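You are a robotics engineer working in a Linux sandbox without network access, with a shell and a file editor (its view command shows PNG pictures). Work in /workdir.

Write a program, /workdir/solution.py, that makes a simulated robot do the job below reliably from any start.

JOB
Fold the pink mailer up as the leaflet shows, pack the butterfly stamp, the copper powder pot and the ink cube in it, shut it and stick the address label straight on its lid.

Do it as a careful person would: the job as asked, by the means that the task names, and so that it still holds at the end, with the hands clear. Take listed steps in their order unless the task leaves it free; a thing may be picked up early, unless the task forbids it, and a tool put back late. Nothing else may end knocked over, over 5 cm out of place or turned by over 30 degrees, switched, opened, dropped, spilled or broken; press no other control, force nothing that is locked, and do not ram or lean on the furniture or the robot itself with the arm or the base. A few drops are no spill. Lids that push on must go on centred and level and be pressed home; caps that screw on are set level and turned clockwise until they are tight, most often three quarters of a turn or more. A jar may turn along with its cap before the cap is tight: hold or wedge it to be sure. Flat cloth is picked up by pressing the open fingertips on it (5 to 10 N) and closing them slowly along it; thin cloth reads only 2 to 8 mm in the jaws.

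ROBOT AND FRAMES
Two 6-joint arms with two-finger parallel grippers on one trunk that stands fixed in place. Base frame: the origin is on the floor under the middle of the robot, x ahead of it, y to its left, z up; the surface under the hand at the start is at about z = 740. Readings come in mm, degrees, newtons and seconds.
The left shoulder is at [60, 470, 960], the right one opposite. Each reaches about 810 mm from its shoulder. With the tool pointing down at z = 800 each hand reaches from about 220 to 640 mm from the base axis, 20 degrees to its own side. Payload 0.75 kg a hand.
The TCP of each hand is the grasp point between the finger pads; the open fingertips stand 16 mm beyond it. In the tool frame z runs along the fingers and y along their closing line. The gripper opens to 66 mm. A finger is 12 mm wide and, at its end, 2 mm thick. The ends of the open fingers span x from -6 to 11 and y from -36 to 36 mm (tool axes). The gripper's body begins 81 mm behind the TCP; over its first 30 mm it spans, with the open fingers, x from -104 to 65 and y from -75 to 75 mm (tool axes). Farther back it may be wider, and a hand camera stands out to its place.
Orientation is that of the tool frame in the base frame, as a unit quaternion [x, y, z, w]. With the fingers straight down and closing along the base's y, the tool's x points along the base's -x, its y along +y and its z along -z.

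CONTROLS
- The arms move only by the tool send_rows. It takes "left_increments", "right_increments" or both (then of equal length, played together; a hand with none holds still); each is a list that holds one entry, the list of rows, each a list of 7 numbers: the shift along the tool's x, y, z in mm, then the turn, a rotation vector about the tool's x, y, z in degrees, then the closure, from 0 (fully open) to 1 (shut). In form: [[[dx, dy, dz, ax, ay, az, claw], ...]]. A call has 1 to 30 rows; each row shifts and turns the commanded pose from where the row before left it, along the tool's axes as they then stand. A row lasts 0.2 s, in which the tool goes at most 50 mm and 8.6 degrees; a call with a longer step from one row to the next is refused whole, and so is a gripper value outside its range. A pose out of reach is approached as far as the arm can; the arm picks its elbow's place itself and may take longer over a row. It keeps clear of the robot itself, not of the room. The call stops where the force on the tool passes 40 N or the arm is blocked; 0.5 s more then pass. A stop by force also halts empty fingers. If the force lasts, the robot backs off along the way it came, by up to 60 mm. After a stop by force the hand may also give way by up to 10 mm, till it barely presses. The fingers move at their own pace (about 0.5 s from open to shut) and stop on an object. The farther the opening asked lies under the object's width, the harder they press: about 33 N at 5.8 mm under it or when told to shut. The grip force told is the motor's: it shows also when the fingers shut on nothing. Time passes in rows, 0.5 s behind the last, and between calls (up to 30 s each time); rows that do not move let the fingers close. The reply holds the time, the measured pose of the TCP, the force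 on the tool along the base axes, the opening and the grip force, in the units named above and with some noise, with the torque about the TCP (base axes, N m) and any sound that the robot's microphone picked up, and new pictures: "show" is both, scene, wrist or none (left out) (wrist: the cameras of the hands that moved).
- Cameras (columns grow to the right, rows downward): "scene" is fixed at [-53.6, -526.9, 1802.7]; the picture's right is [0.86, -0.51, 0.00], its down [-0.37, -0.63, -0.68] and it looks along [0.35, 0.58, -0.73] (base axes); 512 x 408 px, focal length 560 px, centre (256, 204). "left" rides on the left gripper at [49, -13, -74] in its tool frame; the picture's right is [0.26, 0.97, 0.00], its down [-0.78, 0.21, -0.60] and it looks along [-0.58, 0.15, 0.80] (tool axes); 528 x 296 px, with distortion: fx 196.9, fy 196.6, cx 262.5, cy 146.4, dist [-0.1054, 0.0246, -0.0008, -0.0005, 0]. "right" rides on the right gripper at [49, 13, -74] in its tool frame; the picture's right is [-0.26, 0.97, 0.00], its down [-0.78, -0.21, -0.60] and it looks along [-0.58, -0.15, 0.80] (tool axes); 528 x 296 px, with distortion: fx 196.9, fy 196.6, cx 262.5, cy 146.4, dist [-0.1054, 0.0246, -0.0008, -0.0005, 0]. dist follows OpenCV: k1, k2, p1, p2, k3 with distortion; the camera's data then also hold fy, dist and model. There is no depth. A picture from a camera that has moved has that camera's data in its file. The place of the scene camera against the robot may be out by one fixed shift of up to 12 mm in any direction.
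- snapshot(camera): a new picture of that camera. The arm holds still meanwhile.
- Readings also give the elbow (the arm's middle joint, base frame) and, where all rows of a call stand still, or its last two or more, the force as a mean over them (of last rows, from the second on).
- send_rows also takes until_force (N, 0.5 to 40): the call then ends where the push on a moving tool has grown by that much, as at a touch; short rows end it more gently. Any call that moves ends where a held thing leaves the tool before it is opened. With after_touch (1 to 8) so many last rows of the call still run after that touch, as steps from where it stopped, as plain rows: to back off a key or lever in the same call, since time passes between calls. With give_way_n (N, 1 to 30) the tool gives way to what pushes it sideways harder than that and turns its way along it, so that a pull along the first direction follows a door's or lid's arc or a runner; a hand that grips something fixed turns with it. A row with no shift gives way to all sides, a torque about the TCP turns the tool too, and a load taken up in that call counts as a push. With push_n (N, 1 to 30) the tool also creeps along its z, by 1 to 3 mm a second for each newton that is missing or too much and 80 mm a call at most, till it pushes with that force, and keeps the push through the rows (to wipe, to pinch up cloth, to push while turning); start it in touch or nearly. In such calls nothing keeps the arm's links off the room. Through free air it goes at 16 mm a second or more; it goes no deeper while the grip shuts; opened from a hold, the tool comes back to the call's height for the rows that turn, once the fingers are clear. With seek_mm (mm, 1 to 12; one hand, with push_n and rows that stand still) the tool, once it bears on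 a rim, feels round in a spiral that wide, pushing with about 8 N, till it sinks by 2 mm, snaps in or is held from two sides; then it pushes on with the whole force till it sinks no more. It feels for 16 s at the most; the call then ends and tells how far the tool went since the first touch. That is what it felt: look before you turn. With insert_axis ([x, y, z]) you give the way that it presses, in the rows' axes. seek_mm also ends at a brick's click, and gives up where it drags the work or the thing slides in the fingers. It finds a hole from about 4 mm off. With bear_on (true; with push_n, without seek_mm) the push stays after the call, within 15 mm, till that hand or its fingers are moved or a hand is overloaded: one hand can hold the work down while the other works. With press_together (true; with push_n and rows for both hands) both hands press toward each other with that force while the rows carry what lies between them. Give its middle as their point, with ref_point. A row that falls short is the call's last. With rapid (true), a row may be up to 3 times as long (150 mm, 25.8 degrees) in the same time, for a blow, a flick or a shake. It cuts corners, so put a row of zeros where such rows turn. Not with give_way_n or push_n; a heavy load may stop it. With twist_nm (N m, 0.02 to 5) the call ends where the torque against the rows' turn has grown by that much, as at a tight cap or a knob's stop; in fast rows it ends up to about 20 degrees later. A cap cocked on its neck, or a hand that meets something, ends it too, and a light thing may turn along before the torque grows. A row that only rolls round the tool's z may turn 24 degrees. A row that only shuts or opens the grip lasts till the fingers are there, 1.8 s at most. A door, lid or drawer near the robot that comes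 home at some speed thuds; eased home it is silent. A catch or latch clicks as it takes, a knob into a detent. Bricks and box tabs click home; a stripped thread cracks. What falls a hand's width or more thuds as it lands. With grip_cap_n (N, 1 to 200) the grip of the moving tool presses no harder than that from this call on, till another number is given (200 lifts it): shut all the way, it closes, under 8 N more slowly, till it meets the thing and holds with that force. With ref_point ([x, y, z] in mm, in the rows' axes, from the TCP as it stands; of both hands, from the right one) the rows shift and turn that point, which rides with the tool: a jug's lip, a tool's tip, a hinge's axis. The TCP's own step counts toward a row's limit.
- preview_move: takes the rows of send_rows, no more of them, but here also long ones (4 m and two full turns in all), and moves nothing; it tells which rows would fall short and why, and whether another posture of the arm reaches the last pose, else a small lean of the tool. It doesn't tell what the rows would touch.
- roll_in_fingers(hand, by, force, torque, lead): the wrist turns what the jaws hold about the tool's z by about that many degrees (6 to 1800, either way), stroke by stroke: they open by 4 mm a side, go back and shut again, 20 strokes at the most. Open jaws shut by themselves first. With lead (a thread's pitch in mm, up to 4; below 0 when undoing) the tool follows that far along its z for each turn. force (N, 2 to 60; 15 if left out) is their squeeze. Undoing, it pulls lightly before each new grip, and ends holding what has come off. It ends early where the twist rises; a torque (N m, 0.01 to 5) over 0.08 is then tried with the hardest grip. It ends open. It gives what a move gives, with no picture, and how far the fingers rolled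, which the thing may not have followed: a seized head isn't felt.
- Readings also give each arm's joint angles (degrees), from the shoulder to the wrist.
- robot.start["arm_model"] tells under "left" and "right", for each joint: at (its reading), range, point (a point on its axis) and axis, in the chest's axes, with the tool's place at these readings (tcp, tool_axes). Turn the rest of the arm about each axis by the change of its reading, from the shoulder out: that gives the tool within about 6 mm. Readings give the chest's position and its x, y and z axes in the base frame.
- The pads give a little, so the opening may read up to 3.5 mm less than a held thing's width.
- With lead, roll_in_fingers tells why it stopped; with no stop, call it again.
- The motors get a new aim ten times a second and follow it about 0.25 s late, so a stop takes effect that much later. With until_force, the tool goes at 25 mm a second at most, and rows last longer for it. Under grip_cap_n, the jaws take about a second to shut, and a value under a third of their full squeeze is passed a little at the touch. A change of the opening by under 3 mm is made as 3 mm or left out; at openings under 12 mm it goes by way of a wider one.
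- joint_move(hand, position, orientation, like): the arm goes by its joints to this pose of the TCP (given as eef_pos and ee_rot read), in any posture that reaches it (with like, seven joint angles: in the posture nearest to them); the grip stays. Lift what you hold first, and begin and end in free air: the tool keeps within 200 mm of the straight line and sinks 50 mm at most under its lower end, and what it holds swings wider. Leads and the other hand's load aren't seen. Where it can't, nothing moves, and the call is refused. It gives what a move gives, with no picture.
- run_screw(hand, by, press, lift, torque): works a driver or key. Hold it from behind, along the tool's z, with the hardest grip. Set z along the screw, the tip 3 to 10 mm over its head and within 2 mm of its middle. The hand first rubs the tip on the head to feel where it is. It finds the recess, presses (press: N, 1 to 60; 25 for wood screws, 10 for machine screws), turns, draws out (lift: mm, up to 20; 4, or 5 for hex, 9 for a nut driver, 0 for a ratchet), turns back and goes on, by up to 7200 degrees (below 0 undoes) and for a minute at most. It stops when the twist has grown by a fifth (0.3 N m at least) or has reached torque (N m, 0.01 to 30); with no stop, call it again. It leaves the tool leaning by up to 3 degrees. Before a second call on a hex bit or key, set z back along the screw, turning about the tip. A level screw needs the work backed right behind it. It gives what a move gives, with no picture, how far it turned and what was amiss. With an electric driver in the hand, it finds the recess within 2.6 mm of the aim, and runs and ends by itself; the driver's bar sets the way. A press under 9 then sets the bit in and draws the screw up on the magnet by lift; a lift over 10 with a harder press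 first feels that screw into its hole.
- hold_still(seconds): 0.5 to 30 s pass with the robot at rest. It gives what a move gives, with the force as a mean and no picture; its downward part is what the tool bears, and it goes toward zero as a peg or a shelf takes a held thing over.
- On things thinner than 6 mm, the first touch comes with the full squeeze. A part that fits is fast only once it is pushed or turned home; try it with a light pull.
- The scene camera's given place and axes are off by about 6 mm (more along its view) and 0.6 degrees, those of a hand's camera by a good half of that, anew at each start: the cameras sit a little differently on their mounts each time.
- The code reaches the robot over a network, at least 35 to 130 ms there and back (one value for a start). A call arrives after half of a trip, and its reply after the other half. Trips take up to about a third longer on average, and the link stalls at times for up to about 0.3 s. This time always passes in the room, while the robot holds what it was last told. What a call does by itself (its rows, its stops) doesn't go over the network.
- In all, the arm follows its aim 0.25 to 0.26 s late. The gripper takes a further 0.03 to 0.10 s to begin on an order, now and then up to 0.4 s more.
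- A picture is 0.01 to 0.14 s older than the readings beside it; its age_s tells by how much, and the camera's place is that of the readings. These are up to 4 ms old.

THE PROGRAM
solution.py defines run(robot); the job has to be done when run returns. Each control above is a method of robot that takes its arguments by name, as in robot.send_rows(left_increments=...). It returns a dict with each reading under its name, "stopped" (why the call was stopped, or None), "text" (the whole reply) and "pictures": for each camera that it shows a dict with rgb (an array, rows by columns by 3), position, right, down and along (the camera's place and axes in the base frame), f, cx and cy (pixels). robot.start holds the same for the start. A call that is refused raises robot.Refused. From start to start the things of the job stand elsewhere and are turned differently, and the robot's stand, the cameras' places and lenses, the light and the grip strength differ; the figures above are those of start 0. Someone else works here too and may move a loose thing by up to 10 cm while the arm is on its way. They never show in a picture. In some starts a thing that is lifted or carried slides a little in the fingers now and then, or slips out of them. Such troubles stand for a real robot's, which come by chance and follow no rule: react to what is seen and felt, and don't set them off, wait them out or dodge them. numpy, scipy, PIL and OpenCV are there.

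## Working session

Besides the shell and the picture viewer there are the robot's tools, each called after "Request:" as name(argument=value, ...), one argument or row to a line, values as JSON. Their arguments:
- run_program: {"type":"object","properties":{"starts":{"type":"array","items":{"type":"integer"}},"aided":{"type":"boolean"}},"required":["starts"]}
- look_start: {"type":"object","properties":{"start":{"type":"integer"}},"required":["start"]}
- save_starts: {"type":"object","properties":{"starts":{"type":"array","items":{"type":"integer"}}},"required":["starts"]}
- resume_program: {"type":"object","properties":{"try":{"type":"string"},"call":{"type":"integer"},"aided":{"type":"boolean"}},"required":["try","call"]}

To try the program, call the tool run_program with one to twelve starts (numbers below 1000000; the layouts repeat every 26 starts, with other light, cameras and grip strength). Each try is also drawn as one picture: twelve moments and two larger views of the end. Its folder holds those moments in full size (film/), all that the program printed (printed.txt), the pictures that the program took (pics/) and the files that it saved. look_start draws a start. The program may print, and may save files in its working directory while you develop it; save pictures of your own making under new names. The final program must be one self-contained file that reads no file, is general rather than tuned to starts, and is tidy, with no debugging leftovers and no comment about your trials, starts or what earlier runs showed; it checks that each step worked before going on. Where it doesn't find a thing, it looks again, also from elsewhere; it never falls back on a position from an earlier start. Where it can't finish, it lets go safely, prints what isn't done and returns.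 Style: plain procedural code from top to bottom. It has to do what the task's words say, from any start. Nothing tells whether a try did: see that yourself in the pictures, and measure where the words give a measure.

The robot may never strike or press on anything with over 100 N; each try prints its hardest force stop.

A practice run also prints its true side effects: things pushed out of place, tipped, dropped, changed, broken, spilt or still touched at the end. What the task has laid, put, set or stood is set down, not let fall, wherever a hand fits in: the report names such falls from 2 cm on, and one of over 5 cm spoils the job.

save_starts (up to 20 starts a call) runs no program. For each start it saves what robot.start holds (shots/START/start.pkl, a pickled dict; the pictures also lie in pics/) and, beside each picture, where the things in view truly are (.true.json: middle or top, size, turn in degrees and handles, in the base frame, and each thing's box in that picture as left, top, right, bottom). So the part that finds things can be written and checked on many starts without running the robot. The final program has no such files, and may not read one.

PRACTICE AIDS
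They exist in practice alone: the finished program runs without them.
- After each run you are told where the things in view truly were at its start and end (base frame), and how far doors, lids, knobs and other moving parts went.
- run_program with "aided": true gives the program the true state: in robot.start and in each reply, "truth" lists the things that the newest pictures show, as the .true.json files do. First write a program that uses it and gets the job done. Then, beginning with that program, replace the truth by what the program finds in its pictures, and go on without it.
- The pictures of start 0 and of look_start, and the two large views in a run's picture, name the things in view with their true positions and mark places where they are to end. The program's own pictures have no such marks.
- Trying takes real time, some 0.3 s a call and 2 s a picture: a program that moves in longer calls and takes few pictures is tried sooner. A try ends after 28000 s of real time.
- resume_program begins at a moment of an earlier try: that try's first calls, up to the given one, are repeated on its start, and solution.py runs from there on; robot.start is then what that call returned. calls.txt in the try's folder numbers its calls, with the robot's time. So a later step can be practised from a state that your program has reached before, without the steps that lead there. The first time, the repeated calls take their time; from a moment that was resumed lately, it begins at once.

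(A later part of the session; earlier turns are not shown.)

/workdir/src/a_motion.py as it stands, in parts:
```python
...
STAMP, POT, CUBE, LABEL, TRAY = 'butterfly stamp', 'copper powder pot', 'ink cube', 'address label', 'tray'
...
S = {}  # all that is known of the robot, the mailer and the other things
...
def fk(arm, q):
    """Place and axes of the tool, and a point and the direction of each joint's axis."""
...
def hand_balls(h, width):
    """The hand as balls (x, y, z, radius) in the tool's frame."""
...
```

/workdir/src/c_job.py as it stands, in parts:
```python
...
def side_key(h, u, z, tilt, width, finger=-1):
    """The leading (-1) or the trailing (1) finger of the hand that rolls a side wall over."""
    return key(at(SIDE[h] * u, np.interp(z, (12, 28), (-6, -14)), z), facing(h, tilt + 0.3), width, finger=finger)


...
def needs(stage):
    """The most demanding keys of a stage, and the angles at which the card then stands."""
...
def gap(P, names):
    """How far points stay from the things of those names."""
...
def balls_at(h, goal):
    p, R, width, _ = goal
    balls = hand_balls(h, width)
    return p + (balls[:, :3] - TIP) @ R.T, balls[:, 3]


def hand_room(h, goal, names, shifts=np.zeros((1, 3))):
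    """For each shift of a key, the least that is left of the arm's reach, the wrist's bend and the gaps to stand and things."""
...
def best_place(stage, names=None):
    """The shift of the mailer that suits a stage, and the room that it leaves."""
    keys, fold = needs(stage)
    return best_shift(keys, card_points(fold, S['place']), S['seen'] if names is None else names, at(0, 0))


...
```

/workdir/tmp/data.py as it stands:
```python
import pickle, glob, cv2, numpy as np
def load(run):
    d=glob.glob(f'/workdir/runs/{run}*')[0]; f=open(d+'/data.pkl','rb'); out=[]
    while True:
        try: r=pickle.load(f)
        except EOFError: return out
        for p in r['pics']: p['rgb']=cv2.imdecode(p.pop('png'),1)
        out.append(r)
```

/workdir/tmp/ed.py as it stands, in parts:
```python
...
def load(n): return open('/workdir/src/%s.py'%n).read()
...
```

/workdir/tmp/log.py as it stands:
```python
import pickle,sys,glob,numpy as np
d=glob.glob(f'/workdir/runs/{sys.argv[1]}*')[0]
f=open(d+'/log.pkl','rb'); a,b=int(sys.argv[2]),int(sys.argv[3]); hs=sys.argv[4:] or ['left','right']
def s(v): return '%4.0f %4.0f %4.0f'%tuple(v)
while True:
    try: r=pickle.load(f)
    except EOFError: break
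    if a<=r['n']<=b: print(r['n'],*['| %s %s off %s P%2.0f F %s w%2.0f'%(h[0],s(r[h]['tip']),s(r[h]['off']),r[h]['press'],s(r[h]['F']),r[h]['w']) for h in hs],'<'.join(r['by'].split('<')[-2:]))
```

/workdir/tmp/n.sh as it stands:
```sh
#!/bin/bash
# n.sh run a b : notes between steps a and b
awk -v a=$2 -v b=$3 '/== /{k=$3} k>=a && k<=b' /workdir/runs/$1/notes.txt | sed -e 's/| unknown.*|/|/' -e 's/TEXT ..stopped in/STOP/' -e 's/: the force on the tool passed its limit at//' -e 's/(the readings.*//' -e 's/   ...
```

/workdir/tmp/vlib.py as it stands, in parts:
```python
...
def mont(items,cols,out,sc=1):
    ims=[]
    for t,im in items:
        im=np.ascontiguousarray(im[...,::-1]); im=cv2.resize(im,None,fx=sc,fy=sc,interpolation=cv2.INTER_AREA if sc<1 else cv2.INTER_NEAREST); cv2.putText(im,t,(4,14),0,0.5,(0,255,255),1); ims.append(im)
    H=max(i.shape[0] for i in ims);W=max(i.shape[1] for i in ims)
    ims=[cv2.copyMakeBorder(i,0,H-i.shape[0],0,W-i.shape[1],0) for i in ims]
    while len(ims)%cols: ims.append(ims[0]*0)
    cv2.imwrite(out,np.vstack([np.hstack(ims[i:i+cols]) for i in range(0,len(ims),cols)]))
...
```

```bash
cd /workdir && for r in 16 10 23 22 1; do echo "#### $r"; tmp/n.sh 067_start$r 13 14 170 | grep -v TEXT | head -14; done
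```

```text
#### 16
 294 == 13 crease the right side
 303 [406 52 -88] Lbe=88 Lfe=88 B=82 F=90 Rbe=92 | moved [1 1 2] err [-0 1 -0.1] Rout~3 Rtop~-2 Rin~-1 | crease_side:1564
 310 probe heeled [0 0 1] Lbe=87 Lout=6 Lfe=88 Rfe=90 B=82 T=6 | l off [-4 -1 -1] w1.8 r off [-2 -0 -0] w66.0 
 314 probe up [-3 1 -2] Lbe=90 Rin=4 Rtop=5 Lfe=88 Rfe=90 Rout=86 Rbe=92 | l off [-3 -1 -1] w1.8 r off [-1 -2 -3] w66.0 
 316 probe 70 [-3 1 -2] Lbe=91 Rin=16 Rtop=83 Lfe=88 Rfe=96 Rout=91 F=89 | l off [-3 -1 -1] w1.8 r off [-1 0 1] w42.0 
 319 probe 118 [-3 1 -2] Lbe=90 Rin=33 Rtop=99 Rfe=90 Rout=90 Lfe=88 Rbe=92 F=89 | l off [-3 1 1] w1.8 r off [-6 -0 6] w10.1 
 323 [403 54 -89] Lbe=89 Lfe=88 B=92 F=89 Rin=15 | moved [-3 3 -2] err [-1 2 0.2] Rout~49 Rtop~49 | crease_side:1580
 323 == 14 roll the right side over
 326 [403 54 -89] Lbe=90 Lfe=88 B=79 F=89 Rin=15 | moved [-0 -1 0] err [-1 1 -0] Rout~50 Rtop~49 | roll_side:1604
 331 probe over [ 0 -1 -0] Lbe=90 Rtop=77 Rin=22 Rout=87 Rfe=89 Lfe=88 Rbe=90 | l off [-3 1 0] w1.8 r off [ 1 1 -1] w50.4 
 334 probe curl [ 1 -1 0] Lbe=90 Rin=56 Rout=89 Rfe=89 Rtop=98 Rbe=89 Lfe=88 | l off [-4 0 1] w1.8 r off [-1 3 8] w29.0 
 337 probe pinch [ 1 -1 0] Lbe=90 Rin=107 Rout=90 Rfe=90 Rtop=74 Rbe=90 Lfe=88 | l off [-4 0 1] w1.8 r off [ 4 6 -0] w8.1 
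 344 probe free [1 0 0] Lbe=90 Rtop=73 Lfe=88 Rin=106 Rout=90 Rfe=90 Rbe=90 | l off [-4 0 1] w1.8 r off [ 1 1 -2] w33.2 
 354 [403 54 -89] Lbe=90 Lfe=88 B=92 F=89 Rin=85 | moved [0 1 0] err [-1 1 0.1] Rout~88 Rtop~90 Rin~90 | roll_side:1630
#### 10
 270 == 13 crease the right side
 281 [399 46 -89] Lbe=89 Lfe=83 B=83 F=90 | moved [ 1 -3 1] err [0 0 0.2] Rout~2 Rtop~-1 Rin~-1 | crease_side:1564
 287 probe heeled [1 2 1] Lbe=88 Lout=7 Lfe=83 Rfe=86 B=82 T=7 | l off [ 1 -3 2] w1.9 r off [-1 1 1] w65.9 
 291 probe up [-1 2 -1] Lbe=90 Rin=5 Lfe=83 Rtop=6 Rfe=89 Rout=86 | l off [ 2 -3 2] w1.9 r off [-2 2 2] w65.9 
 293 probe 70 [-2 3 -2] Lbe=91 Rin=11 Rtop=80 Lfe=83 Rfe=90 Rout=90 F=89 | l off [ 2 -3 2] w1.9 r off [-4 3 4] w41.8 
 296 probe 118 [-2 3 -2] Lbe=90 Rin=34 Rtop=99 Rfe=89 Rout=90 Lfe=83 Rbe=92 F=89 | l off [ 2 -2 4] w1.9 r off [-5 1 6] w10.3 
 300 [397 48 -90] Lbe=89 Lfe=83 B=92 F=89 | moved [-2 2 -1] err [-1 -1 0.1] Rout~50 Rtop~48 Rin~16 | crease_side:1580
 300 == 14 roll the right side over
 303 [397 50 -89] Lbe=90 Lfe=83 B=79 F=89 | moved [-0 1 1] err [-1 0 0.7] Rout~49 Rtop~47 Rin~17 | roll_side:1604
 307 probe over [ 1 -0 -1] Lbe=90 Rtop=72 Rin=23 Rout=89 Rfe=89 Lfe=83 Rbe=92 | l off [ 1 -0 3] w1.9 r off [-1 -0 -0] w48.3 
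 310 probe curl [ 2 3 -0] Rin=62 Lbe=90 Rout=89 Rfe=89 Rtop=94 Rbe=89 Lfe=83 | l off [-1 -1 4] w1.9 r off [-2 0 4] w29.4 
 313 probe pinch [ 2 3 -0] Rin=106 Rout=90 Lbe=90 Rfe=90 Rtop=74 Rbe=90 Lfe=83 | l off [-1 -1 4] w1.9 r off [2 1 0] w8.4 
 320 probe free [ 2 3 -0] Lbe=90 Rtop=76 Lfe=83 Rin=103 Rout=90 Rfe=90 Rbe=90 | l off [-1 -1 4] w1.9 r off [ 1 0 -2] w33.4 
 329 [398 51 -89] Lbe=90 Lfe=83 B=92 F=89 | moved [2 1 0] err [-1 -1 0.3] Rout~89 Rtop~90 Rin~90 | roll_side:1630
#### 23
 306 == 13 crease the right side
 314 [362 2 -88] Lbe=89 Lfe=88 B=82 F=90 Rbe=91 | moved [ 1 -0 2] err [-0 0 0.1] Rout~2 Rtop~-2 Rin~-1 | crease_side:1564
 320 probe heeled [-0 1 0] Lbe=87 Lout=6 Lfe=88 Rfe=88 B=82 T=6 | l off [-5 -0 -0] w1.7 r off [-1 -0 1] w66.0 
 324 probe up [-3 2 -2] Lbe=91 Rin=4 Rtop=5 Lfe=88 Rfe=89 Rout=85 B=83 Rbe=91 | l off [-5 0 -0] w1.7 r off [-0 -1 -3] w66.0 
 326 probe 70 [-3 2 -2] Lbe=91 Rin=10 Rtop=85 Lfe=88 Rfe=90 Rout=90 F=89 Rbe=91 | l off [-5 0 -0] w1.7 r off [-2 -2 2] w42.2 
 329 probe 118 [-3 2 -2] Lbe=90 Rin=34 Rtop=99 Rfe=90 Rout=90 Lfe=88 Rbe=90 F=89 | l off [-5 3 1] w1.7 r off [-5 -2 5] w9.9 
 333 [359 4 -90] Lbe=90 Lfe=88 B=92 F=89 Rin=15 Rbe=90 | moved [-4 2 -2] err [-1 -0 -0.1] Rout~51 Rtop~50 | crease_side:1580
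 333 == 14 roll the right side over
 336 [359 3 -90] Lbe=90 Lfe=88 B=79 F=89 Rbe=90 Rin=15 | moved [-0 -1 -0] err [-1 -1 -0.1] Rout~51 Rtop~49 | roll_side:1604
 342 probe over [-0 1 -0] Lbe=91 Rtop=80 Rin=19 Rout=85 Rfe=89 Lfe=88 Rbe=90 B=79 | l off [-4 2 0] w1.7 r off [ 0 0 -0] w49.3 
 345 probe curl [-0 1 -0] Lbe=90 Rin=53 Rout=90 Rfe=90 Rtop=99 Rbe=90 Lfe=88 F=91 | l off [-6 3 1] w1.7 r off [-3 0 6] w30.3 
 348 probe pinch [-0 2 -0] Lbe=90 Rin=108 Rout=90 Rfe=90 Rtop=73 Rbe=90 Lfe=88 B=92 | l off [-6 2 1] w1.7 r off [ 3 2 -0] w8.2 
 355 probe free [-0 2 0] Lbe=90 Rtop=74 Lfe=88 Rin=105 Rout=90 Rfe=90 Rbe=90 | l off [-7 2 1] w1.7 r off [-0 -0 -1] w32.6 
 364 [358 5 -90] Lbe=90 Lfe=88 B=92 F=89 Rin=85 Rbe=90 | moved [-0 2 0] err [-0 -0 0.1] Rout~88 Rtop~90 Rin~90 | roll_side:1630
#### 22
 321 == 13 crease the right side
 331 [423 124 -87] Lbe=87 Lfe=88 B=81 F=82 Rbe=84 | moved [0 1 3] err [-0 -0 0.1] Rout~3 Rtop~-2 Rin~-1 | crease_side:1564
 337 probe heeled [-1 1 1] Lbe=85 Lout=6 Lfe=88 Rfe=86 B=80 T=6 | l off [-5 -6 -0] w1.9 r off [-1 -0 -0] w66.0 
 341 probe up [-3 1 -1] Lbe=88 Rin=4 Rtop=6 Lfe=88 Rfe=88 Rout=84 Rbe=88 | l off [-3 -5 -0] w1.9 r off [-0 5 2] w66.0 
 343 probe 70 [-3 1 -1] Lbe=89 Rin=11 Rtop=76 Lfe=88 Rfe=93 Rout=90 F=82 Rbe=94 | l off [-3 -4 -0] w1.9 r off [-3 6 6] w42.2 
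 346 probe 118 [-3 1 -2] Lbe=88 Rin=47 Rtop=86 Rout=90 Rfe=92 Lfe=88 Rbe=91 F=82 | l off [-4 -3 1] w1.9 r off [-6 4 7] w10.5 
 350 [419 124 -88] Lbe=88 Lfe=88 B=92 F=82 Rin=21 | moved [-4 1 -1] err [-1 -1 -0.1] Rout~49 Rtop~48 | crease_side:1580
 350 == 14 roll the right side over
 353 [419 125 -88] Lbe=88 Lfe=88 B=79 F=82 Rin=21 Rbe=91 | moved [0 0 0] err [-1 -0 0.2] Rout~49 Rtop~46 | roll_side:1604
 359 probe over [ 0 0 -1] Lbe=89 Rtop=68 Rin=27 Rout=85 Rfe=88 Lfe=88 Rbe=91 | l off [-3 -3 0] w1.9 r off [-1 2 2] w50.2 
 362 probe curl [ 0 0 -0] Rin=73 Lbe=88 Rout=90 Rtop=83 Rfe=91 Rbe=91 Lfe=88 | l off [-4 -3 1] w1.9 r off [-2 3 6] w30.1 
 365 probe pinch [1 1 0] Rin=110 Rout=90 Lbe=88 Rfe=90 Rtop=70 Rbe=90 Lfe=88 | l off [-5 -3 1] w1.9 r off [ 2 6 -2] w8.1 
 372 probe free [6 0 3] Lbe=85 Rtop=72 Lfe=85 Rin=106 Rout=90 Rfe=90 Rbe=90 | l off [-7 -3 1] w1.9 r off [-4 6 7] w33.5 
 382 [425 124 -84] Lbe=85 Lfe=83 B=92 F=88 Rin=89 | moved [ 5 -1 3] err [ 0 -1 0.1] Rout~90 Rtop~90 | roll_side:1630
#### 1
 296 == 13 crease the right side
 306 [411 53 -88] Lbe=90 Lfe=84 B=82 F=90 | moved [-0 -1 0] err [ 0 -1 0] Rout~3 Rtop~-2 Rin~-1 | crease_side:1564
 312 probe heeled [-1 1 -0] Lbe=89 Lout=6 Lfe=84 Rfe=89 B=82 T=6 | l off [ 0 -2 2] w1.7 r off [-0 -1 0] w65.8 
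 316 probe up [-2 2 -2] Lbe=92 Rin=4 Lfe=84 Rtop=6 Rfe=89 Rout=85 | l off [ 1 -0 2] w1.7 r off [-0 1 2] w66.1 
 318 probe 70 [-2 2 -2] Lbe=92 Rin=10 Rtop=79 Lfe=84 Rfe=90 Rout=90 F=90 | l off [ 1 -0 2] w1.7 r off [-2 2 6] w42.0 
 321 probe 118 [-2 2 -2] Lbe=92 Rin=35 Rtop=98 Rfe=89 Rout=89 Lfe=87 Rbe=90 F=91 | l off [1 1 4] w1.7 r off [-4 1 6] w10.4 
 325 [409 55 -90] Lbe=91 Lfe=86 B=91 F=91 Rin=15 | moved [-2 2 -2] err [ 1 0 -0] Rout~49 Rtop~49 | crease_side:1580
 325 == 14 roll the right side over
 328 [409 55 -90] Lbe=91 Lfe=84 B=78 F=90 Rin=15 | moved [-0 1 0] err [0 1 0.4] Rout~49 Rtop~48 | roll_side:1604
 334 probe over [-0 -1 -0] Lbe=92 Rtop=74 Rin=23 Rout=87 Rfe=89 Lfe=84 Rbe=90 | l off [1 2 3] w2.0 r off [0 0 1] w51.0 
 337 probe curl [-0 0 -0] Lbe=91 Rin=55 Rfe=90 Rout=90 Rtop=99 Rbe=90 Lfe=86 | l off [0 1 4] w1.7 r off [-2 -3 7] w28.1 
 340 probe pinch [-0 0 -0] Rin=106 Rout=90 Lbe=92 Rfe=90 Rtop=75 Rbe=90 Lfe=87 | l off [0 1 4] w1.7 r off [ 4 -0 -0] w8.1 
 347 probe free [-0 0 -0] Lbe=92 Rtop=80 Lfe=87 Rin=99 Rout=90 Rfe=90 Rbe=90 | l off [-0 1 4] w1.7 r off [ 1 1 -1] w32.8 CLICK
 356 [409 55 -90] Lbe=92 Lfe=87 B=91 F=91 Rin=91 | moved [ 0 -0 -0] err [ 1 -1 0.1] Rout~89 Rtop~90 | roll_side:1630
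```

```bash
cd /workdir && for r in 0 3 19 22 10 16; do echo "#### $r"; tmp/n.sh 067_start$r 8 11 150 | grep -v "TEXT\|==" | sed -e 's/Lbe=[0-9]* //' -e 's/Rbe=[0-9]* //' -e 's/err \[[^]]*\]//' | tail -8; done; python3 tmp/log.py 067_start19 290 305 right
```

```text
#### 0
 208 [385 131 -85] B=36 F=42 | moved [-1 1 -0]  Rfe~0 | fold_front_wall:1472
 218 [384 131 -85] B=36 F=80 Lfe=-6 | moved [-1 0 0]  F~85 Lfe~-30 Rfe~-30 | fold_front_wall:1479
 226 [385 130 -85] F=80 B=36 Lfe=-6 Rfe=-6 | moved [ 1 -0 -0]  F~85 Rfe~-30 | fold_front_ear:1486
 228 [385 131 -85] F=80 B=36 Lfe=-6 Rfe=-6 | moved [ 0 0 -0]  F~85 Rfe~-30 | fold_front_ear:1488
 237 [385 131 -85] F=73 Rfe=87 B=36 Lfe=-6 | moved [ 0 0 -0]  | fold_front_ear:1495
 247 [383 121 -86] F=73 Rfe=87 B=35 Lfe=-6 | moved [-7 11 -0]  F~93 Lfe~-14 | fold_front_ear:1486
 249 [383 121 -86] F=73 Rfe=87 B=35 Lfe=-6 | moved [-0 0 0]  F~96 Lfe~-13 | fold_front_ear:1488
 258 [384 121 -86] F=73 Rfe=87 B=35 Lfe=85 | moved [ 1 -0 -0]  F~97 | fold_front_ear:1495
#### 3
 218 [395 97 -88] B=36 F=43 | moved [-0 0 0]  Rfe~1 | fold_front_wall:1472
 230 [396 98 -87] B=36 F=80 Lfe=-6 | moved [1 1 0]  F~87 Lfe~-30 Rfe~-30 | fold_front_wall:1479
 238 [396 97 -87] F=80 B=36 Lfe=-6 Rfe=-6 | moved [ 1 -0 -0]  F~87 Rfe~-31 | fold_front_ear:1486
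 240 [396 97 -87] F=80 B=36 Lfe=-6 Rfe=-6 | moved [-0 -0 0]  F~86 Rfe~-31 | fold_front_ear:1488
 250 [396 97 -88] F=74 Rfe=85 B=36 Lfe=-6 | moved [-0 1 -0]  F~86 | fold_front_ear:1495
 258 [397 88 -87] F=74 Rfe=84 B=35 Lfe=-6 | moved [-3 3 1]  F~90 Lfe~-13 | fold_front_ear:1486
 260 [396 88 -87] F=74 Rfe=84 B=35 Lfe=-6 | moved [-0 -0 0]  F~92 Lfe~-12 | fold_front_ear:1488
 270 [396 87 -87] F=74 Rfe=84 Lfe=85 B=35 | moved [-1 -0 -0]  F~92 | fold_front_ear:1495
#### 19
 205 [390 113 -89] B=35 F=41 | moved [-0 0 0]  Rfe~1 | fold_front_wall:1472
 217 [389 113 -89] B=35 F=87 Lfe=-34 | moved [-1 -0 0]  Rfe~-32 | fold_front_wall:1479
 226 [390 113 -89] F=87 B=35 Lfe=-34 Rfe=-34 | moved [-5 -2 -0]  | fold_front_ear:1486
 228 [390 113 -89] F=84 B=35 Lfe=-34 Rfe=-34 | moved [-0 0 -0]  | fold_front_ear:1488
 238 [390 115 -89] F=79 Rfe=86 B=35 Lfe=-34 | moved [-0 1 -0]  F~88 | fold_front_ear:1495
 246 [395 96 -88] F=79 Rfe=86 B=34 Lfe=-34 | moved [0 1 1]  | fold_front_ear:1486
 248 [395 96 -88] F=79 Rfe=86 B=34 Lfe=-34 | moved [-0 -0 -0]  | fold_front_ear:1488
 258 [394 95 -88] F=80 Rfe=86 Lfe=89 B=34 | moved [-1 -1 0]  | fold_front_ear:1495
#### 22
 244 [401 61 -86] B=35 F=37 | moved [-0 0 -0]  Rfe~1 | fold_front_wall:1472
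 255 [400 62 -86] B=35 F=82 Lfe=-10 | moved [-1 1 -0]  Lfe~-30 Rfe~-30 | fold_front_wall:1479
 263 [401 60 -86] F=82 B=35 Lfe=-10 Rfe=-10 | moved [ 1 -2 0]  Rfe~-30 | fold_front_ear:1486
 265 [401 60 -86] F=80 B=35 Lfe=-10 Rfe=-10 | moved [ 0 -0 -0]  F~85 Rfe~-30 | fold_front_ear:1488
 276 [401 62 -86] F=74 Rfe=86 B=35 Lfe=-10 | moved [ 0 2 -0]  | fold_front_ear:1495
 284 [399 61 -87] F=74 Rfe=86 B=34 Lfe=-10 | moved [-2 -1 -0]  F~98 Lfe~-19 | fold_front_ear:1486
 286 [398 60 -87] F=74 Rfe=86 B=34 Lfe=-10 | moved [-1 -1 0]  F~100 Lfe~-19 | fold_front_ear:1488
 297 [398 59 -87] F=75 Rfe=86 Lfe=88 B=34 | moved [-0 -1 -0]  F~100 | fold_front_ear:1495
#### 10
 196 [393 6 -89] B=35 F=45 | moved [-2 1 0]  Rfe~0 | fold_front_wall:1472
 206 [393 6 -89] B=35 F=89 Lfe=-40 | moved [0 0 0]  Lfe~-30 Rfe~-31 | fold_front_wall:1479
 214 [393 5 -89] F=89 B=35 Lfe=-40 Rfe=-40 | moved [ 0 -1 -0]  Rfe~-33 | fold_front_ear:1486
 216 [392 6 -89] F=86 B=35 Lfe=-40 Rfe=-40 | moved [-0 1 -0]  | fold_front_ear:1488
 226 [392 8 -89] F=81 Rfe=86 B=35 Lfe=-40 | moved [-1 2 -0]  F~88 | fold_front_ear:1495
 235 [396 13 -89] F=81 Rfe=86 B=35 Lfe=-40 | moved [-4 3 -0]  | fold_front_ear:1486
 237 [396 13 -89] F=81 Rfe=86 B=35 Lfe=-40 | moved [ 0 0 -0]  | fold_front_ear:1488
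 246 [397 13 -89] F=80 Rfe=86 Lfe=83 B=35 | moved [ 0 -1 0]  F~75 | fold_front_ear:1495
#### 16
 219 [394 2 -93] B=36 F=44 | moved [ 0 -0 0]  Rfe~0 | fold_front_wall:1472
 230 [394 2 -93] B=36 F=89 Lfe=-39 | moved [-0 0 -0]  Lfe~-30 Rfe~-40 | fold_front_wall:1479
 239 [397 -0 -93] F=86 B=36 Lfe=-39 Rfe=-39 | moved [-3 -0 -0]  | fold_front_ear:1486
 241 [398 -0 -94] F=82 B=36 Lfe=-39 Rfe=-39 | moved [ 1 0 -0]  | fold_front_ear:1488
 252 [397 0 -94] F=80 Rfe=90 B=36 Lfe=-39 | moved [-0 0 -0]  | fold_front_ear:1495
 259 [397 0 -94] F=80 Rfe=90 B=36 Lfe=-39 | moved [-0 -0 -0]  | fold_front_ear:1486
 261 [396 -2 -94] F=80 Rfe=90 B=36 Lfe=-38 | moved [-1 -2 0]  | fold_front_ear:1488
 270 [395 -3 -94] F=78 Rfe=90 Lfe=88 B=36 | moved [-1 -1 0]  F~72 | fold_front_ear:1495
291 | r  140  -88  202 off   -2   -0    0 P 0 F    3   -1    1 w66 heel<crease_side:1566
292 | r  178  -11  111 off   -2   -1    1 P 0 F   -0   -1    2 w66 descend<crease_side:1567
293 | r  178   -8   34 off   -1    2    8 P 0 F    5   -4   13 w66 descend<crease_side:1567
294 | r  177   -7   34 off   -2    3    8 P 0 F   15  -14   21 w66 descend<crease_side:1567
295 | r  176   -7   34 off   -3    3    7 P 0 F    1   -0   24 w66 descend<crease_side:1567
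296 | r  166  -11   19 off    8   -1   -7 P 0 F   21  -13   18 w66 glide<crease_side:1568
298 | r  165  -11   19 off    7   -1   -7 P 0 F   16   -8   15 w66 heel<crease_side:1570
299 | r   88  -17   75 off   29    1  -13 P 0 F   14   -7    3 w66 glide<crease_side:1571
300 | r   69  -17   70 off   10    2  -17 P 0 F   16   -6    3 w66 glide<crease_side:1571
302 | r   47   -8   62 off   11    8    1 P 0 F    9   -8   24 w45 glide<crease_side:1573
304 | r   46   -7   62 off   10   10    1 P 0 F    9   -5   20 w44 set_back_wall<crease_side:1575
305 | r   58    1   60 off    8   16   28 P 0 F    8   -4    5 w10 glide<crease_side:1576
```

```bash
cd /workdir && cat tmp/log.py; for a in "0 208 217" "3 218 229" "22 244 254" "10 196 205" "16 219 229"; do set -- $a; echo "## $1"; python3 tmp/log.py 067_start$1 $2 $3 right | grep "glide<fold_front_wall" | cut -c1-90; done; cd tmp; python3 - <<'EOF'
from vlib import *
for run in ('067_start19','067_start0'):
    d=pickle.load(open(f'/workdir/runs/{run}/ck_12.pkl','rb')); S.clear(); S.update(d['S'])
    print(run,S['place'],S['seen'][LABEL],best_place('right side'),S['near'],S['far'])
    print([round(hand_room(h,k,S['seen'])[0]) for h,k in needs('right side')[0]])
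    k=side_key('right',208,10,30,66,1); P,r=balls_at('right',k); print((gap(P,[LABEL])-r).round())
EOF
```

```text
import pickle,sys,glob,numpy as np
d=glob.glob(f'/workdir/runs/{sys.argv[1]}*')[0]
f=open(d+'/log.pkl','rb'); a,b=int(sys.argv[2]),int(sys.argv[3]); hs=sys.argv[4:] or ['left','right']
def s(v): return '%4.0f %4.0f %4.0f'%tuple(v)
while True:
    try: r=pickle.load(f)
    except EOFError: break
    if a<=r['n']<=b: print(r['n'],*['| %s %s off %s P%2.0f F %s w%2.0f'%(h[0],s(r[h]['tip']),s(r[h]['off']),r[h]['press'],s(r[h]['F']),r[h]['w']) for h in hs],'<'.join(r['by'].split('<')[-2:]))
## 0
211 | r    1  -18   32 off  -13   -7   30 P 0 F    9  -13   12 w 0 glide<fold_front_wall:1
212 | r   -2  -12   30 off  -15   -1   28 P 0 F    6   -8   20 w 0 glide<fold_front_wall:1
213 | r   -2  -11   30 off  -16    1   28 P 8 F  -20   11   22 w 0 glide<fold_front_wall:1
214 | r   14  -49   64 off    0    2   -2 P 0 F  -16   12   -3 w 0 glide<fold_front_wall:1
## 3
223 | r    3  -17   28 off  -11   -6   26 P 0 F   14  -16   13 w 0 glide<fold_front_wall:1
224 | r    0  -12   28 off  -14   -1   26 P 0 F   19  -20   20 w 0 glide<fold_front_wall:1
225 | r   -0  -12   28 off  -14   -0   26 P 8 F    3   -7   25 w 0 glide<fold_front_wall:1
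226 | r   16  -51   61 off    2    0   -6 P 0 F  -13   11   -4 w 0 glide<fold_front_wall:1
## 22
248 | r   -3  -22   28 off  -17  -11   26 P 0 F    9  -13   14 w 0 glide<fold_front_wall:1
249 | r   -4  -15   27 off  -18   -3   25 P 0 F   16  -17   20 w 0 glide<fold_front_wall:1
250 | r   -4  -14   27 off  -18   -3   25 P 8 F  -10    4   24 w 0 glide<fold_front_wall:1
251 | r   11  -51   62 off   -3    0   -5 P 0 F  -13   10   -4 w 0 glide<fold_front_wall:1
## 10
199 | r    2  -24   26 off  -12  -12   24 P 0 F   13  -18   20 w 0 glide<fold_front_wall:1
200 | r    1  -20   18 off  -13   -8   15 P 0 F    9  -16   19 w 0 glide<fold_front_wall:1
201 | r    1  -19   16 off  -13   -7   14 P 8 F   -6   -2   24 w 0 glide<fold_front_wall:1
202 | r   14  -52   62 off    0   -1   -4 P 0 F   -9    9   -5 w 0 glide<fold_front_wall:1
## 16
223 | r   -0  -26   27 off  -14  -14   25 P 0 F    9  -16   20 w 0 glide<fold_front_wall:1
224 | r    0  -22   22 off  -14  -11   20 P 0 F   14  -16   25 w 0 glide<fold_front_wall:1
225 | r    0  -20   18 off  -14   -9   16 P 8 F   -4   -8   23 w 0 glide<fold_front_wall:1
226 | r   16  -53   59 off    3   -2   -7 P 0 F  -10    7   -4 w 0 glide<fold_front_wall:1
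067_start19 [380.7 146.5 -89.4] (array([ 427.4, -177.5,  815. ]), np.float64(268.89588755791)) (array([0., 0., 0.]), np.float64(9.568332239894907)) 165.88390815110714 560
[61, 37, 24, 10, 21, 27, 34, 43, 24, 30, 18]
[61. 47. 32. 14. 94. 89. 83. 79. 10. 76. 26. 71. 51. 69. 83. 83. 56. 63.]
067_start0 [394.1 146.1 -90.1] (array([ 467.1, -136.1,  815. ]), np.float64(307.19077514196016)) (array([0., 0., 0.]), np.float64(12.728525028476595)) 217.6677270783756 583.8104158795674
[61, 36, 26, 13, 22, 28, 35, 40, 25, 25, 13]
[42. 31. 26. 20. 94. 87. 77. 72. 23. 76. 34. 65. 48. 67. 83. 85. 61. 63.]
```

```bash
cd /workdir/tmp && ls ../runs/067_start19/pics | grep -E "^0*(290|297|301)" | tr '\n' ' '; rm -f m.png; python3 - <<'EOF'
from vlib import *
import json
d=pickle.load(open('/workdir/runs/067_start19/ck_12.pkl','rb')); S.clear(); S.update(d['S'])
f=open('/workdir/runs/067_start19/log.pkl','rb'); L=[]
while True:
    try: L.append(pickle.load(f))
    except EOFError: break
for n in (293,295,296,298):
    r=[x for x in L if x['n']==n][0]; p,R=fk(S['right'],r['right']['q']+S['right']['zero'])[:2]
    B=hand_balls('right',66); P=p+B[:,:3]@R.T
    print(n,(gap(P,[LABEL])-B[:,3]).round(), (P[:,2]-B[:,3]-740).round()[[0,1,4,5,8,9]], np.degrees(r['right']['q']-r['right']['aim']).round(1))
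    for y in (-75,75):
        print('   corner',[(p+R@[x,y,z]).round() for x in (-15,15) for z in (-81,-111)])
fs=sorted(glob.glob('/workdir/runs/067_start19/pics/*scene.png')); print([x[-14:] for x in fs if 285<int(x.split('/')[-1].split('_')[0])<304])
ims=[(x[-14:],cv2.imread(x)[100:340,120:440,::-1]) for x in fs if 292<int(x.split('/')[-1].split('_')[0])<302]
mont(ims,2,'m.png',2)
EOF
ls m.png
```

```text
293 [57. 41. 26. 11. 94. 89. 83. 79.  9. 76. 27. 71. 59. 74. 83. 80. 58. 63.] [ 16.  26.  51.  66.  83. 137.] [-0.  -0.9  0.2  0.6 -0.3 -0.6]
   corner [array([ 393., -146.,  822.]), array([ 388., -161.,  847.]), array([ 365., -147.,  814.]), array([ 359., -163.,  839.])]
   corner [array([368., -18., 897.]), array([362., -34., 921.]), array([339., -19., 889.]), array([333., -35., 914.])]
295 [58. 41. 25. 12. 94. 89. 83. 79.  8. 76. 27. 71. 60. 73. 83. 80. 58. 63.] [ 15.  25.  50.  65.  82. 136.] [ 0.  -0.6 -0.1  1.1 -0.6 -1.6]
   corner [array([ 395., -144.,  821.]), array([ 389., -160.,  846.]), array([ 366., -145.,  813.]), array([ 360., -161.,  838.])]
   corner [array([368., -17., 896.]), array([362., -33., 921.]), array([339., -18., 888.]), array([333., -34., 913.])]
296 [69. 53. 36. 24. 94. 89. 83. 79.  4. 76. 27. 71. 51. 64. 83. 85. 54. 63.] [  2.  12.  35.  50.  71. 123.] [-0.5  0.3  0.7  0.   0.4 -0.2]
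   corner [array([ 390., -133.,  810.]), array([ 385., -148.,  835.]), array([ 361., -134.,  803.]), array([ 356., -149.,  829.])]
   corner [array([367.,  -3., 882.]), array([362., -18., 907.]), array([338.,  -4., 875.]), array([333., -19., 900.])]
298 [70. 54. 36. 25. 94. 89. 83. 79.  4. 76. 27. 71. 52. 64. 83. 85. 54. 63.] [  1.  12.  35.  50.  71. 123.] [-0.5  0.4  0.6  0.4  0.3 -0.6]
   corner [array([ 391., -131.,  809.]), array([ 385., -147.,  835.]), array([ 362., -133.,  802.]), array([ 356., -148.,  828.])]
   corner [array([367.,  -2., 881.]), array([362., -17., 907.]), array([338.,  -3., 874.]), array([333., -19., 900.])]
[]Traceback (most recent call last):
  File "<stdin>", line 16, in <module>
  File "/workdir/tmp/vlib.py", line 23, in mont
    H=max(i.shape[0] for i in ims);W=max(i.shape[1] for i in ims)
ValueError: max() iterable argument is empty
ls: cannot access 'm.png': No such file or directory
```

```bash
cd /workdir && for r in 0 19 16 10 23 22 1 3; do echo "#### $r"; tmp/n.sh 067_start$r 0 2 170 | grep -v "==" | sed -e 's/in box.*//' -e 's/np.float64//' -e 's/match //' -e 's/ tilt 0//' | awk '{ if ($3==270) printf "%s:%s ", substr($2,1,1), $4; else print }' | cut -c1-200; done
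```

```text
#### 0
 6 blank [321.5 156.8 -78.2] true [328 163 -86] hit 0.95
 39 gauge [0.5 3.4 0 ] chi ((0.4775239039427503), 12) True
s:0.63 s:0.62 s:0.70  49 stamp 110 0.67 [545 396 764] 32 err [-1 1 0] 0 
p:0.83 p:0.43 p:0.43  52 pot 110 0.85 [275 422 776] 2 err [-2 0 0] 0 
c:0.71 c:0.67 c:0.43  54 cube 110 0.85 [352 415 761] 132 err [-2 -0 0] 1 
l:0.45 l:0.81 l:0.50  66 label 110 0.74 [ 467 -136 815] 307 err [0 0 0] 0 
#### 19
 6 blank [ 301.3 117.7 -113.5] true [ 303 123 -113] hit 0.95
 39 gauge [-2.8 1.9 0.5] chi ((0.2830191245085794), 12) True
s:0.67 s:0.62 s:0.39  49 stamp 110 0.67 [342 403 764] 149 err [ 1 -0 0] 0 
p:0.57 p:0.57 p:0.74  52 pot 110 0.87 [547 284 776] 2 err [ 0 -1 0] 0 
c:0.67 c:0.58 c:0.40  54 cube 110 0.81 [287 494 761] 126 err [ 1 -0 0] -0 
l:0.50 l:0.83 l:0.50  66 label 110 0.76 [ 427 -177 815] 269 err [-1 -1 0] -1 
#### 16
 6 blank [300.7 -87.5 -92.8] true [285 -89 -91.8] hit 0.96
 39 gauge [-2.9 -2.5 0.1] chi ((0.4907292834745154), 12) True
s:0.31 s:0.55 s:0.32  49 stamp 110 0.67 [451 139 764] 205 err [-1 0 0] -0 
p:0.84 p:0.42 p:0.40  52 pot 110 0.87 [320 281 776] 3 err [-1 -0 0] 0 
c:0.68 c:0.68 c:0.71  54 cube 110 0.81 [521 236 761] 179 err [-2 1 0] 1 
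l:0.86 l:0.87 l:0.70  66 label 110 0.77 [ 410 -359 815] 237 err [-0 4 0] 0 
#### 10
 6 blank [308.9 -48.9 -91.2] true [316 -63 -87.8] hit 0.95
 38 gauge [ 6.3 -4 -0.8] chi ((0.5049742113820199), 12) True
s:0.56 s:0.58 s:0.60  48 stamp 110 0.63 [593 355 764] 270 err [-5 7 0] 0 
p:0.70 p:0.70 p:0.68  51 pot 110 0.86 [478 274 776] 2 err [-4 5 0] 0 
c:0.64 c:0.64 c:0.70  53 cube 110 0.84 [525 414 761] 47 err [-6 6 0] 0 
l:0.83 l:0.83 l:0.43  65 label 110 0.74 [ 412 -315 815] 245 err [ 2 -0 0] 0 
#### 23
 6 blank [ 342 -42.7 -116.9] true [ 332 -33 -118.5] hit 0.94
 38 gauge [-3.3 0.8 0.3] chi ((0.44120016179524535), 12) True
s:0.33 s:0.53 s:0.29  48 stamp 110 0.60 [450 207 764] 76 err [-0 -1 0] 0 
p:0.79 p:0.78 p:0.30  51 pot 110 0.87 [374 244 776] 5 err [-2 0 0] 0 
c:0.82 c:0.39 c:0.32  53 cube 110 0.82 [286 288 761] 286 err [-2 0 0] -0 
l:0.88 l:0.88 l:0.83  65 label 110 0.75 [ 506 -311 815] 273 err [1 2 0] 0 
#### 22
 6 blank [ 347.2 105.9 -120.5] true [ 332 89 -122] hit 0.95
 38 gauge [ 0.7 -2 -0.6] chi ((0.4901527817755488), 12) True
s:0.47 s:0.48 s:0.56  48 stamp 110 0.61 [534 350 764] 35 err [-0 -1 0] -0 
p:0.85 p:0.39 p:0.40  51 pot 110 0.86 [340 296 776] 0 err [-2 -0 0] 0 
c:0.68 c:0.64 c:0.30  53 cube 110 0.83 [415 407 761] 117 err [-2 -1 0] 0 
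l:0.77 l:0.75 l:0.51  65 label 110 0.76 [ 354 -254 815] 277 err [-4 1 0] -0 
#### 1
 7 blank [350.1 -20.5 -65.3] true [357 -11 -63.1] hit 0.95
 39 gauge [2.7 2.4 0.4] chi ((0.3099434575369034), 12) True
s:0.54 s:0.55 s:0.56  49 stamp 110 0.63 [575 288 764] 64 err [-0 1 0] -0 
p:0.79 p:0.78 p:0.32  52 pot 110 0.87 [420 323 776] 6 err [0 1 0] 0 
c:0.84 c:0.39 c:0.32  54 cube 110 0.84 [307 291 761] 61 err [-0 -0 0] -0 
l:0.70 l:0.86 l:0.75  66 label 110 0.76 [ 440 -404 815] 269 err [2 1 0] -0 
#### 3
 6 blank [ 322.5 95.1 -118.6] true [ 334 90 -116.9] hit 0.95
 38 gauge [-1.2 -0.5 0.2] chi ((0.4574070473383633), 12) True
s:0.61 s:0.36 s:0.37  48 stamp 110 0.64 [307 332 764] 9 err [1 2 0] 1 
p:0.72 p:0.70 p:0.84  51 pot 110 0.88 [470 390 776] -5 err [-1 3 0] 0 
c:0.67 c:0.68 c:0.73  53 cube 110 0.83 [508 318 761] 203 err [-1 2 0] 1 
l:0.88 l:0.88 l:0.88  65 label 110 0.74 [ 560 -265 815] 279 err [-1 -3 0] -0 
```

```bash
cd /workdir && for r in 10 22 1 16; do echo "#### $r"; tmp/n.sh 067_start$r 19 24 200 | grep -v "TEXT\|probe\|==" | sed -E -e 's/[LR](fe|be|out|top|in)=[0-9-]+ //g' -e 's/match //' -e 's/ tilt 0//' | cut -c1-150; done
```

```text
#### 10
 398 [406 4 -89] | moved [ 1 -1 1] err [-1 1 0.2] | pack:1675
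 405 stamp 110 0.53 [594 354 764] 270 err [-4 6 0] 0 in box [-349 190 24] -1.0
 416 [406 2 -89] F=89 B=90 | moved [-1 -2 -0] err [-1 -1 0.2] | pack:1681
 428 stamp 110 0.71 [409 -27 767] 180 err [ 1 0 -0] -0 in box [29 3 27] -90.3
 432 [411 -29 -85] F=90 | moved [ 5 -31 5] err [-0 1 0.4] | pack:1675
 449 [407 7 -90] | moved [2 2 0] err [-0 2 0] | pack:1675
 457 pot 110 0.86 [478 271 776] 5 err [-4 2 0] 0 in box [-263 73 36] 94.3
 466 [407 6 -90] F=90 | moved [-0 -2 0] err [-1 -0 0] | pack:1681
 478 pot 110 0.40 [306 -76 779] 21 err [-111 -121 -4] 0 tilt 87 in box [ 81 -101 39] 110.3
 488 pot 270 0.46 [413 465 776] -9 err [ -4 420 -7] 0 tilt 87 in box [-459 10 36] 80.9
 488 pot 270 0.47 [418 63 776] 3 err [ 2 19 -7] 0 tilt 87 in box [-57 12 36] 92.7
 488 pot 270 0.32 [668 190 776] 2 err [251 146 -7] 0 tilt 87 in box [-183 263 36] 91.4
 490 pot 110 0.33 [474 -14 776] 4 err [ 57 -59 -7] 0 tilt 87 in box [20 67 36] 93.8
 497 pot 270 0.47 [412 301 776] 2 err [ -5 256 -7] 0 tilt 87 in box [-295 7 36] 91.6
 497 pot 270 0.43 [558 334 776] -5 err [141 289 -7] 0 tilt 87 in box [-327 154 36] 84.5
 497 pot 270 0.44 [670 339 776] 9 err [254 294 -7] 0 tilt 87 in box [-331 266 36] 98.4
 499 pot 110 0.39 [468 222 776] 6 err [ 51 177 -7] 0 tilt 87 in box [-216 62 36] 95.9
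 506 pot 270 0.44 [413 370 776] 8 err [ -4 326 -7] 0 tilt 87 in box [-365 9 36] 97.7
 506 pot 270 0.42 [557 358 776] -4 err [140 313 -7] 0 tilt 87 in box [-351 152 36] 85.8
 506 pot 270 0.42 [668 357 776] 1 err [251 312 -7] 0 tilt 87 in box [-349 264 36] 90.3
 512 pot 270 0.47 [404 148 776] 4 err [-13 104 -7] 0 tilt 87 in box [-143 -1 36] 93.3
 512 pot 270 0.37 [ 552 -139 776] 3 err [ 135 -184 -7] 0 tilt 87 in box [146 144 36] 92.7
 512 pot 270 0.35 [637 201 776] -2 err [220 156 -7] 0 tilt 87 in box [-193 232 36] 88.1
 514 pot 110 0.36 [414 66 776] 1 err [-3 21 -7] 0 tilt 87 in box [-60 8 36] 91.0
 520 [388 15 -93] | moved [-19 9 -3] err [-1 1 0.6] | pack:1675
 526 cube 110 0.77 [526 414 761] 48 err [-4 6 0] 1 in box [-406 117 21] 141.1
 534 [387 13 -93] F=90 | moved [-0 -1 0] err [-1 -1 0.6] | pack:1681
 544 cube 110 0.61 [361 56 764] -5 err [-0 -0 0] 0 in box [-42 -29 24] 88.5
 548 [376 17 -95] | moved [-11 3 -2] err [0 0 0.5] | fold_lid_flaps:1718
 562 [400 13 -90] | moved [-0 3 0] err [0 1 0.2] | fold_lid_flaps:1718
 606 [413 8 -87] Rwing=93 Lwing=104 tuck=54 | moved [13 -5 3] err [-0 1 -0.1] | fold_lid_flaps:1735
 610 [413 7 -87] Lwing=104 B=90 F=90 tuck=54 Rwing=93 | moved [-0 -1 0] err [-1 0 0.1] | shut_lid:1756
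 628 [413 8 -87] Lwing=103 Rwing=93 lid=91 F=89 tuck=88 B=91 | moved [0 1 0] err [-1 2 0.4] | shut_lid:1775
 630 [413 9 -87] Lwing=103 Rwing=93 lid=91 F=89 tuck=88 B=91 | moved [0 0 0] err [-1 2 0.4] | stick_label:1807
 635 label 110 0.76 [ 414 -315 815] 245 err [4 0 0] 0 in box [323 -17 75] -27.8
 671 [411 8 -87] Lwing=103 lid=92 F=89 tuck=88 B=91 Rwing=93 | moved [-2 -1 -1] err [-1 2 0] HIT 0.68 | stick_label:1821
 674 label 110 0.80 [414 -13 796] 273 err [-1 -0 2] -0 tilt 3 in box [21 2 56] 0.5
#### 22
 458 [404 7 -91] | moved [ 4 2 -1] err [-2 -1 -0.3] | pack:1675
 464 stamp 110 0.63 [534 350 764] 35 err [-1 -1 0] 0 in box [-345 124 24] 126.3
 475 [404 5 -91] F=89 | moved [-0 -1 -0] err [-2 -2 -0.6] | pack:1681
 485 stamp 110 0.71 [402 -20 767] -1 err [ 1 -1 -0] 1 in box [25 -2 27] 90.4
 489 [405 6 -91] | moved [1 1 0] err [-1 0 -0.3] | pack:1675
 498 pot 110 0.79 [331 298 776] 2 err [-1 -1 0] 0 in box [-291 -78 36] 93.3
 508 [404 5 -91] F=89 | moved [-1 -1 -0] err [-2 -1 -0.6] | pack:1681
 519 pot 110 0.71 [428 38 779] 2 err [-0 -0 -0] 0 in box [-33 24 39] 92.9
 524 [403 8 -92] | moved [-1 3 -1] err [-2 -0 -0.1] | pack:1675
 531 cube 110 0.79 [415 407 761] 118 err [-2 -1 0] 1 in box [-399 0 21] -150.1
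 540 [403 7 -92] F=89 | moved [-1 -1 -0] err [-2 -1 -0.3] | pack:1681
 551 cube 110 0.72 [382 41 764] 88 err [-0 -1 0] -0 in box [-33 -22 24] -179.8
 556 [401 9 -90] | moved [-2 2 2] err [-1 -0 -0.2] lid~1 | fold_lid_flaps:1718
 599 [406 4 -88] Lwing=104 Rwing=101 tuck=44 | moved [ 5 -5 3] err [-2 -1 -0.6] lid~2 | fold_lid_flaps:1735
 604 [406 4 -88] Lwing=104 B=90 F=90 tuck=44 Rwing=101 | moved [ 0 -1 -1] err [-2 -1 -1.1] | shut_lid:1756
 624 [406 4 -88] Lwing=103 Rwing=101 lid=91 F=89 tuck=88 | moved [-1 -0 1] err [-2 -1 0.1] lid~85 | shut_lid:1775
 630 [406 3 -88] Lwing=103 lid=91 B=91 tuck=88 F=89 Rwing=101 | moved [-0 -1 0] err [-2 -2 -0.3] lid~85 | shut_lid:1756
 646 [406 3 -87] Lwing=103 Rwing=101 lid=92 F=89 B=91 | moved [1 0 0] err None tuck~90 | shut_lid:1775
 649 [406 3 -87] Lwing=103 Rwing=101 lid=92 F=89 B=91 | moved [ 0 -0 0] err None | stick_label:1807
 653 label 110 0.81 [ 354 -253 815] 277 err [-4 1 0] -1 in box [253 -63 75] 4.4
 689 [405 0 -88] Lwing=103 Rwing=101 lid=92 F=89 B=91 | moved [-1 -3 -1] err None HIT 0.69 | stick_label:1821
 692 label 110 0.80 [411 -21 796] 272 err [-1 1 2] -0 tilt 3 in box [21 6 56] 0.4
#### 1
 434 [404 6 -89] | moved [-1 1 1] err [ 1 0 -0.1] | pack:1675
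 442 stamp 110 0.57 [574 288 764] 64 err [-0 1 0] 0 in box [-280 174 24] 153.7
 453 [404 5 -89] F=90 | moved [-0 -1 0] err [ 1 -1 -0.1] | pack:1681
 463 stamp 110 0.74 [405 -21 767] 2 err [ 1 1 -0] 0 in box [26 0 27] 91.1
 467 [404 6 -89] | moved [0 1 0] err [ 1 -0 0] | pack:1675
 475 pot 110 0.85 [419 322 776] 4 err [-0 -0 0] 0 in box [-316 19 36] 92.7
 487 [404 5 -89] F=90 | moved [-1 -0 0] err [ 0 -0 -0] | pack:1681
 498 pot 110 0.72 [424 41 779] 3 err [-0 -0 -0] 0 in box [-35 21 39] 92.7
 502 [403 9 -90] | moved [-1 4 -1] err [ 1 0 -0.2] | pack:1675
 509 cube 110 0.80 [307 291 761] 61 err [-0 0 0] -0 in box [-283 -95 21] 150.8
 516 [403 8 -90] F=90 | moved [-0 -1 -0] err [ 1 -1 -0.2] | pack:1681
 528 cube 110 0.61 [380 40 764] -0 err [ 1 -0 0] 0 in box [-33 -23 24] 89.3
 532 [402 8 -89] | moved [-1 0 1] err [ 1 0 -0.1] | fold_lid_flaps:1718
 573 [412 8 -85] Lwing=104 Rwing=94 tuck=54 | moved [9 0 4] err [ 1 0 -0.3] | fold_lid_flaps:1735
 579 [412 8 -85] Lwing=104 B=90 F=90 tuck=54 Rwing=94 | moved [-0 -0 -0] err [ 1 0 -0.5] | shut_lid:1756
 598 [411 9 -85] Lwing=103 Rwing=94 lid=92 F=89 tuck=88 B=91 | moved [-0 1 0] err [ 1 -0 -0] lid~85 | shut_lid:1775
 604 [411 8 -85] Lwing=103 lid=92 B=91 tuck=88 F=89 Rwing=94 | moved [ 0 -1 -0] err [ 1 -1 -0.1] lid~84 | shut_lid:1756
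 621 [411 9 -85] Lwing=103 Rwing=94 lid=91 F=89 B=91 | moved [-0 1 0] err None lid~85 tuck~90 | shut_lid:1775
 628 [411 8 -85] Lwing=103 lid=91 B=91 F=89 Rwing=94 | moved [-0 -1 0] err None lid~84 tuck~90 | shut_lid:1756
 645 [411 9 -85] Lwing=103 Rwing=94 lid=91 F=89 tuck=88 B=91 | moved [ 0 1 -0] err None | shut_lid:1775
 648 [411 9 -85] Lwing=103 Rwing=94 lid=91 F=89 tuck=88 B=91 | moved [ 0 -0 -0] err None | stick_label:1807
 652 label 110 0.81 [ 439 -404 815] 269 err [2 1 0] -1 in box [414 -9 75] -6.5
 685 [409 8 -85] Lwing=103 Rwing=94 lid=92 F=89 B=91 | moved [-2 -0 -0] err None HIT 0.69 | stick_label:1821
 688 label 110 0.78 [415 -14 796] 275 err [1 1 2] -0 tilt 3 in box [23 4 56] 0.5
#### 16
 423 [405 8 -89] F=89 | moved [-0 3 1] err [-1 1 0.1] | pack:1675
 431 stamp 110 0.55 [561 150 764] 190 err [-1 0 0] 0 in box [-140 158 24] -80.6
 444 [ 427 17 -105] F=89 | moved [ 22 9 -16] err [-1 1 0.1] | pack:1681
 455 stamp 110 0.77 [419 -8 767] 255 err [-1 0 -0] 0 in box [26 -1 27] -0.1
 459 [ 426 17 -105] F=89 | moved [-0 -1 -0] err [-2 1 0] | pack:1675
 473 [404 8 -90] F=89 | moved [-1 3 -0] err [-2 1 -0.2] | pack:1675
 481 pot 110 0.88 [321 280 776] 1 err [-1 -1 0] 0 in box [-272 -84 36] 91.3
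 493 [404 8 -90] F=89 | moved [0 1 0] err [-2 2 -0] | pack:1681
 501 pot 110 0.67 [428 40 779] 2 err [-1 0 -0] 0 in box [-31 24 39] 92.1
 505 [403 11 -91] | moved [-1 3 -1] err [-1 1 -0.2] | pack:1675
 510 cube 110 0.74 [522 236 761] 177 err [-1 0 0] -1 in box [-227 114 21] -91.6
 519 [403 11 -91] F=89 | moved [-0 0 0] err [-1 2 -0.1] | pack:1681
 529 cube 110 0.69 [383 43 764] 180 err [-1 -1 0] -0 in box [-31 -20 24] -88.8
 533 [401 11 -90] | moved [-2 0 1] err [-1 1 0.2] | fold_lid_flaps:1718
 579 [409 7 -88] Lwing=104 Rwing=96 tuck=60 | moved [ 8 -5 2] err [-1 1 -0.3] | fold_lid_flaps:1735
 583 [410 6 -88] Lwing=104 B=90 F=90 tuck=60 Rwing=96 | moved [ 1 -0 -0] err [-0 1 -0.6] lid~5 tuck~53 | shut_lid:1756
 592 STOP row 3 (right hand): the held thing left the tool; the commanded pose is now the measured one']
 603 [409 8 -87] Lwing=103 Rwing=96 lid=91 F=89 tuck=88 B=91 | moved [-1 1 1] err [-2 1 0] lid~84 | shut_lid:1775
 609 [410 8 -87] Lwing=103 lid=91 B=91 tuck=88 F=89 Rwing=96 | moved [ 1 0 -0] err [-1 1 -0] lid~84 | shut_lid:1756
 626 [409 8 -87] Lwing=103 Rwing=96 lid=91 F=89 B=91 | moved [-1 -0 0] err None lid~84 tuck~90 | shut_lid:1775
 632 [410 8 -87] Lwing=103 lid=91 B=91 F=89 Rwing=96 | moved [1 0 0] err None lid~84 tuck~90 | shut_lid:1756
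 647 [408 8 -87] Lwing=103 Rwing=96 lid=91 F=89 B=91 | moved [-2 -0 -0] err None lid~84 tuck~90 | shut_lid:1775
```

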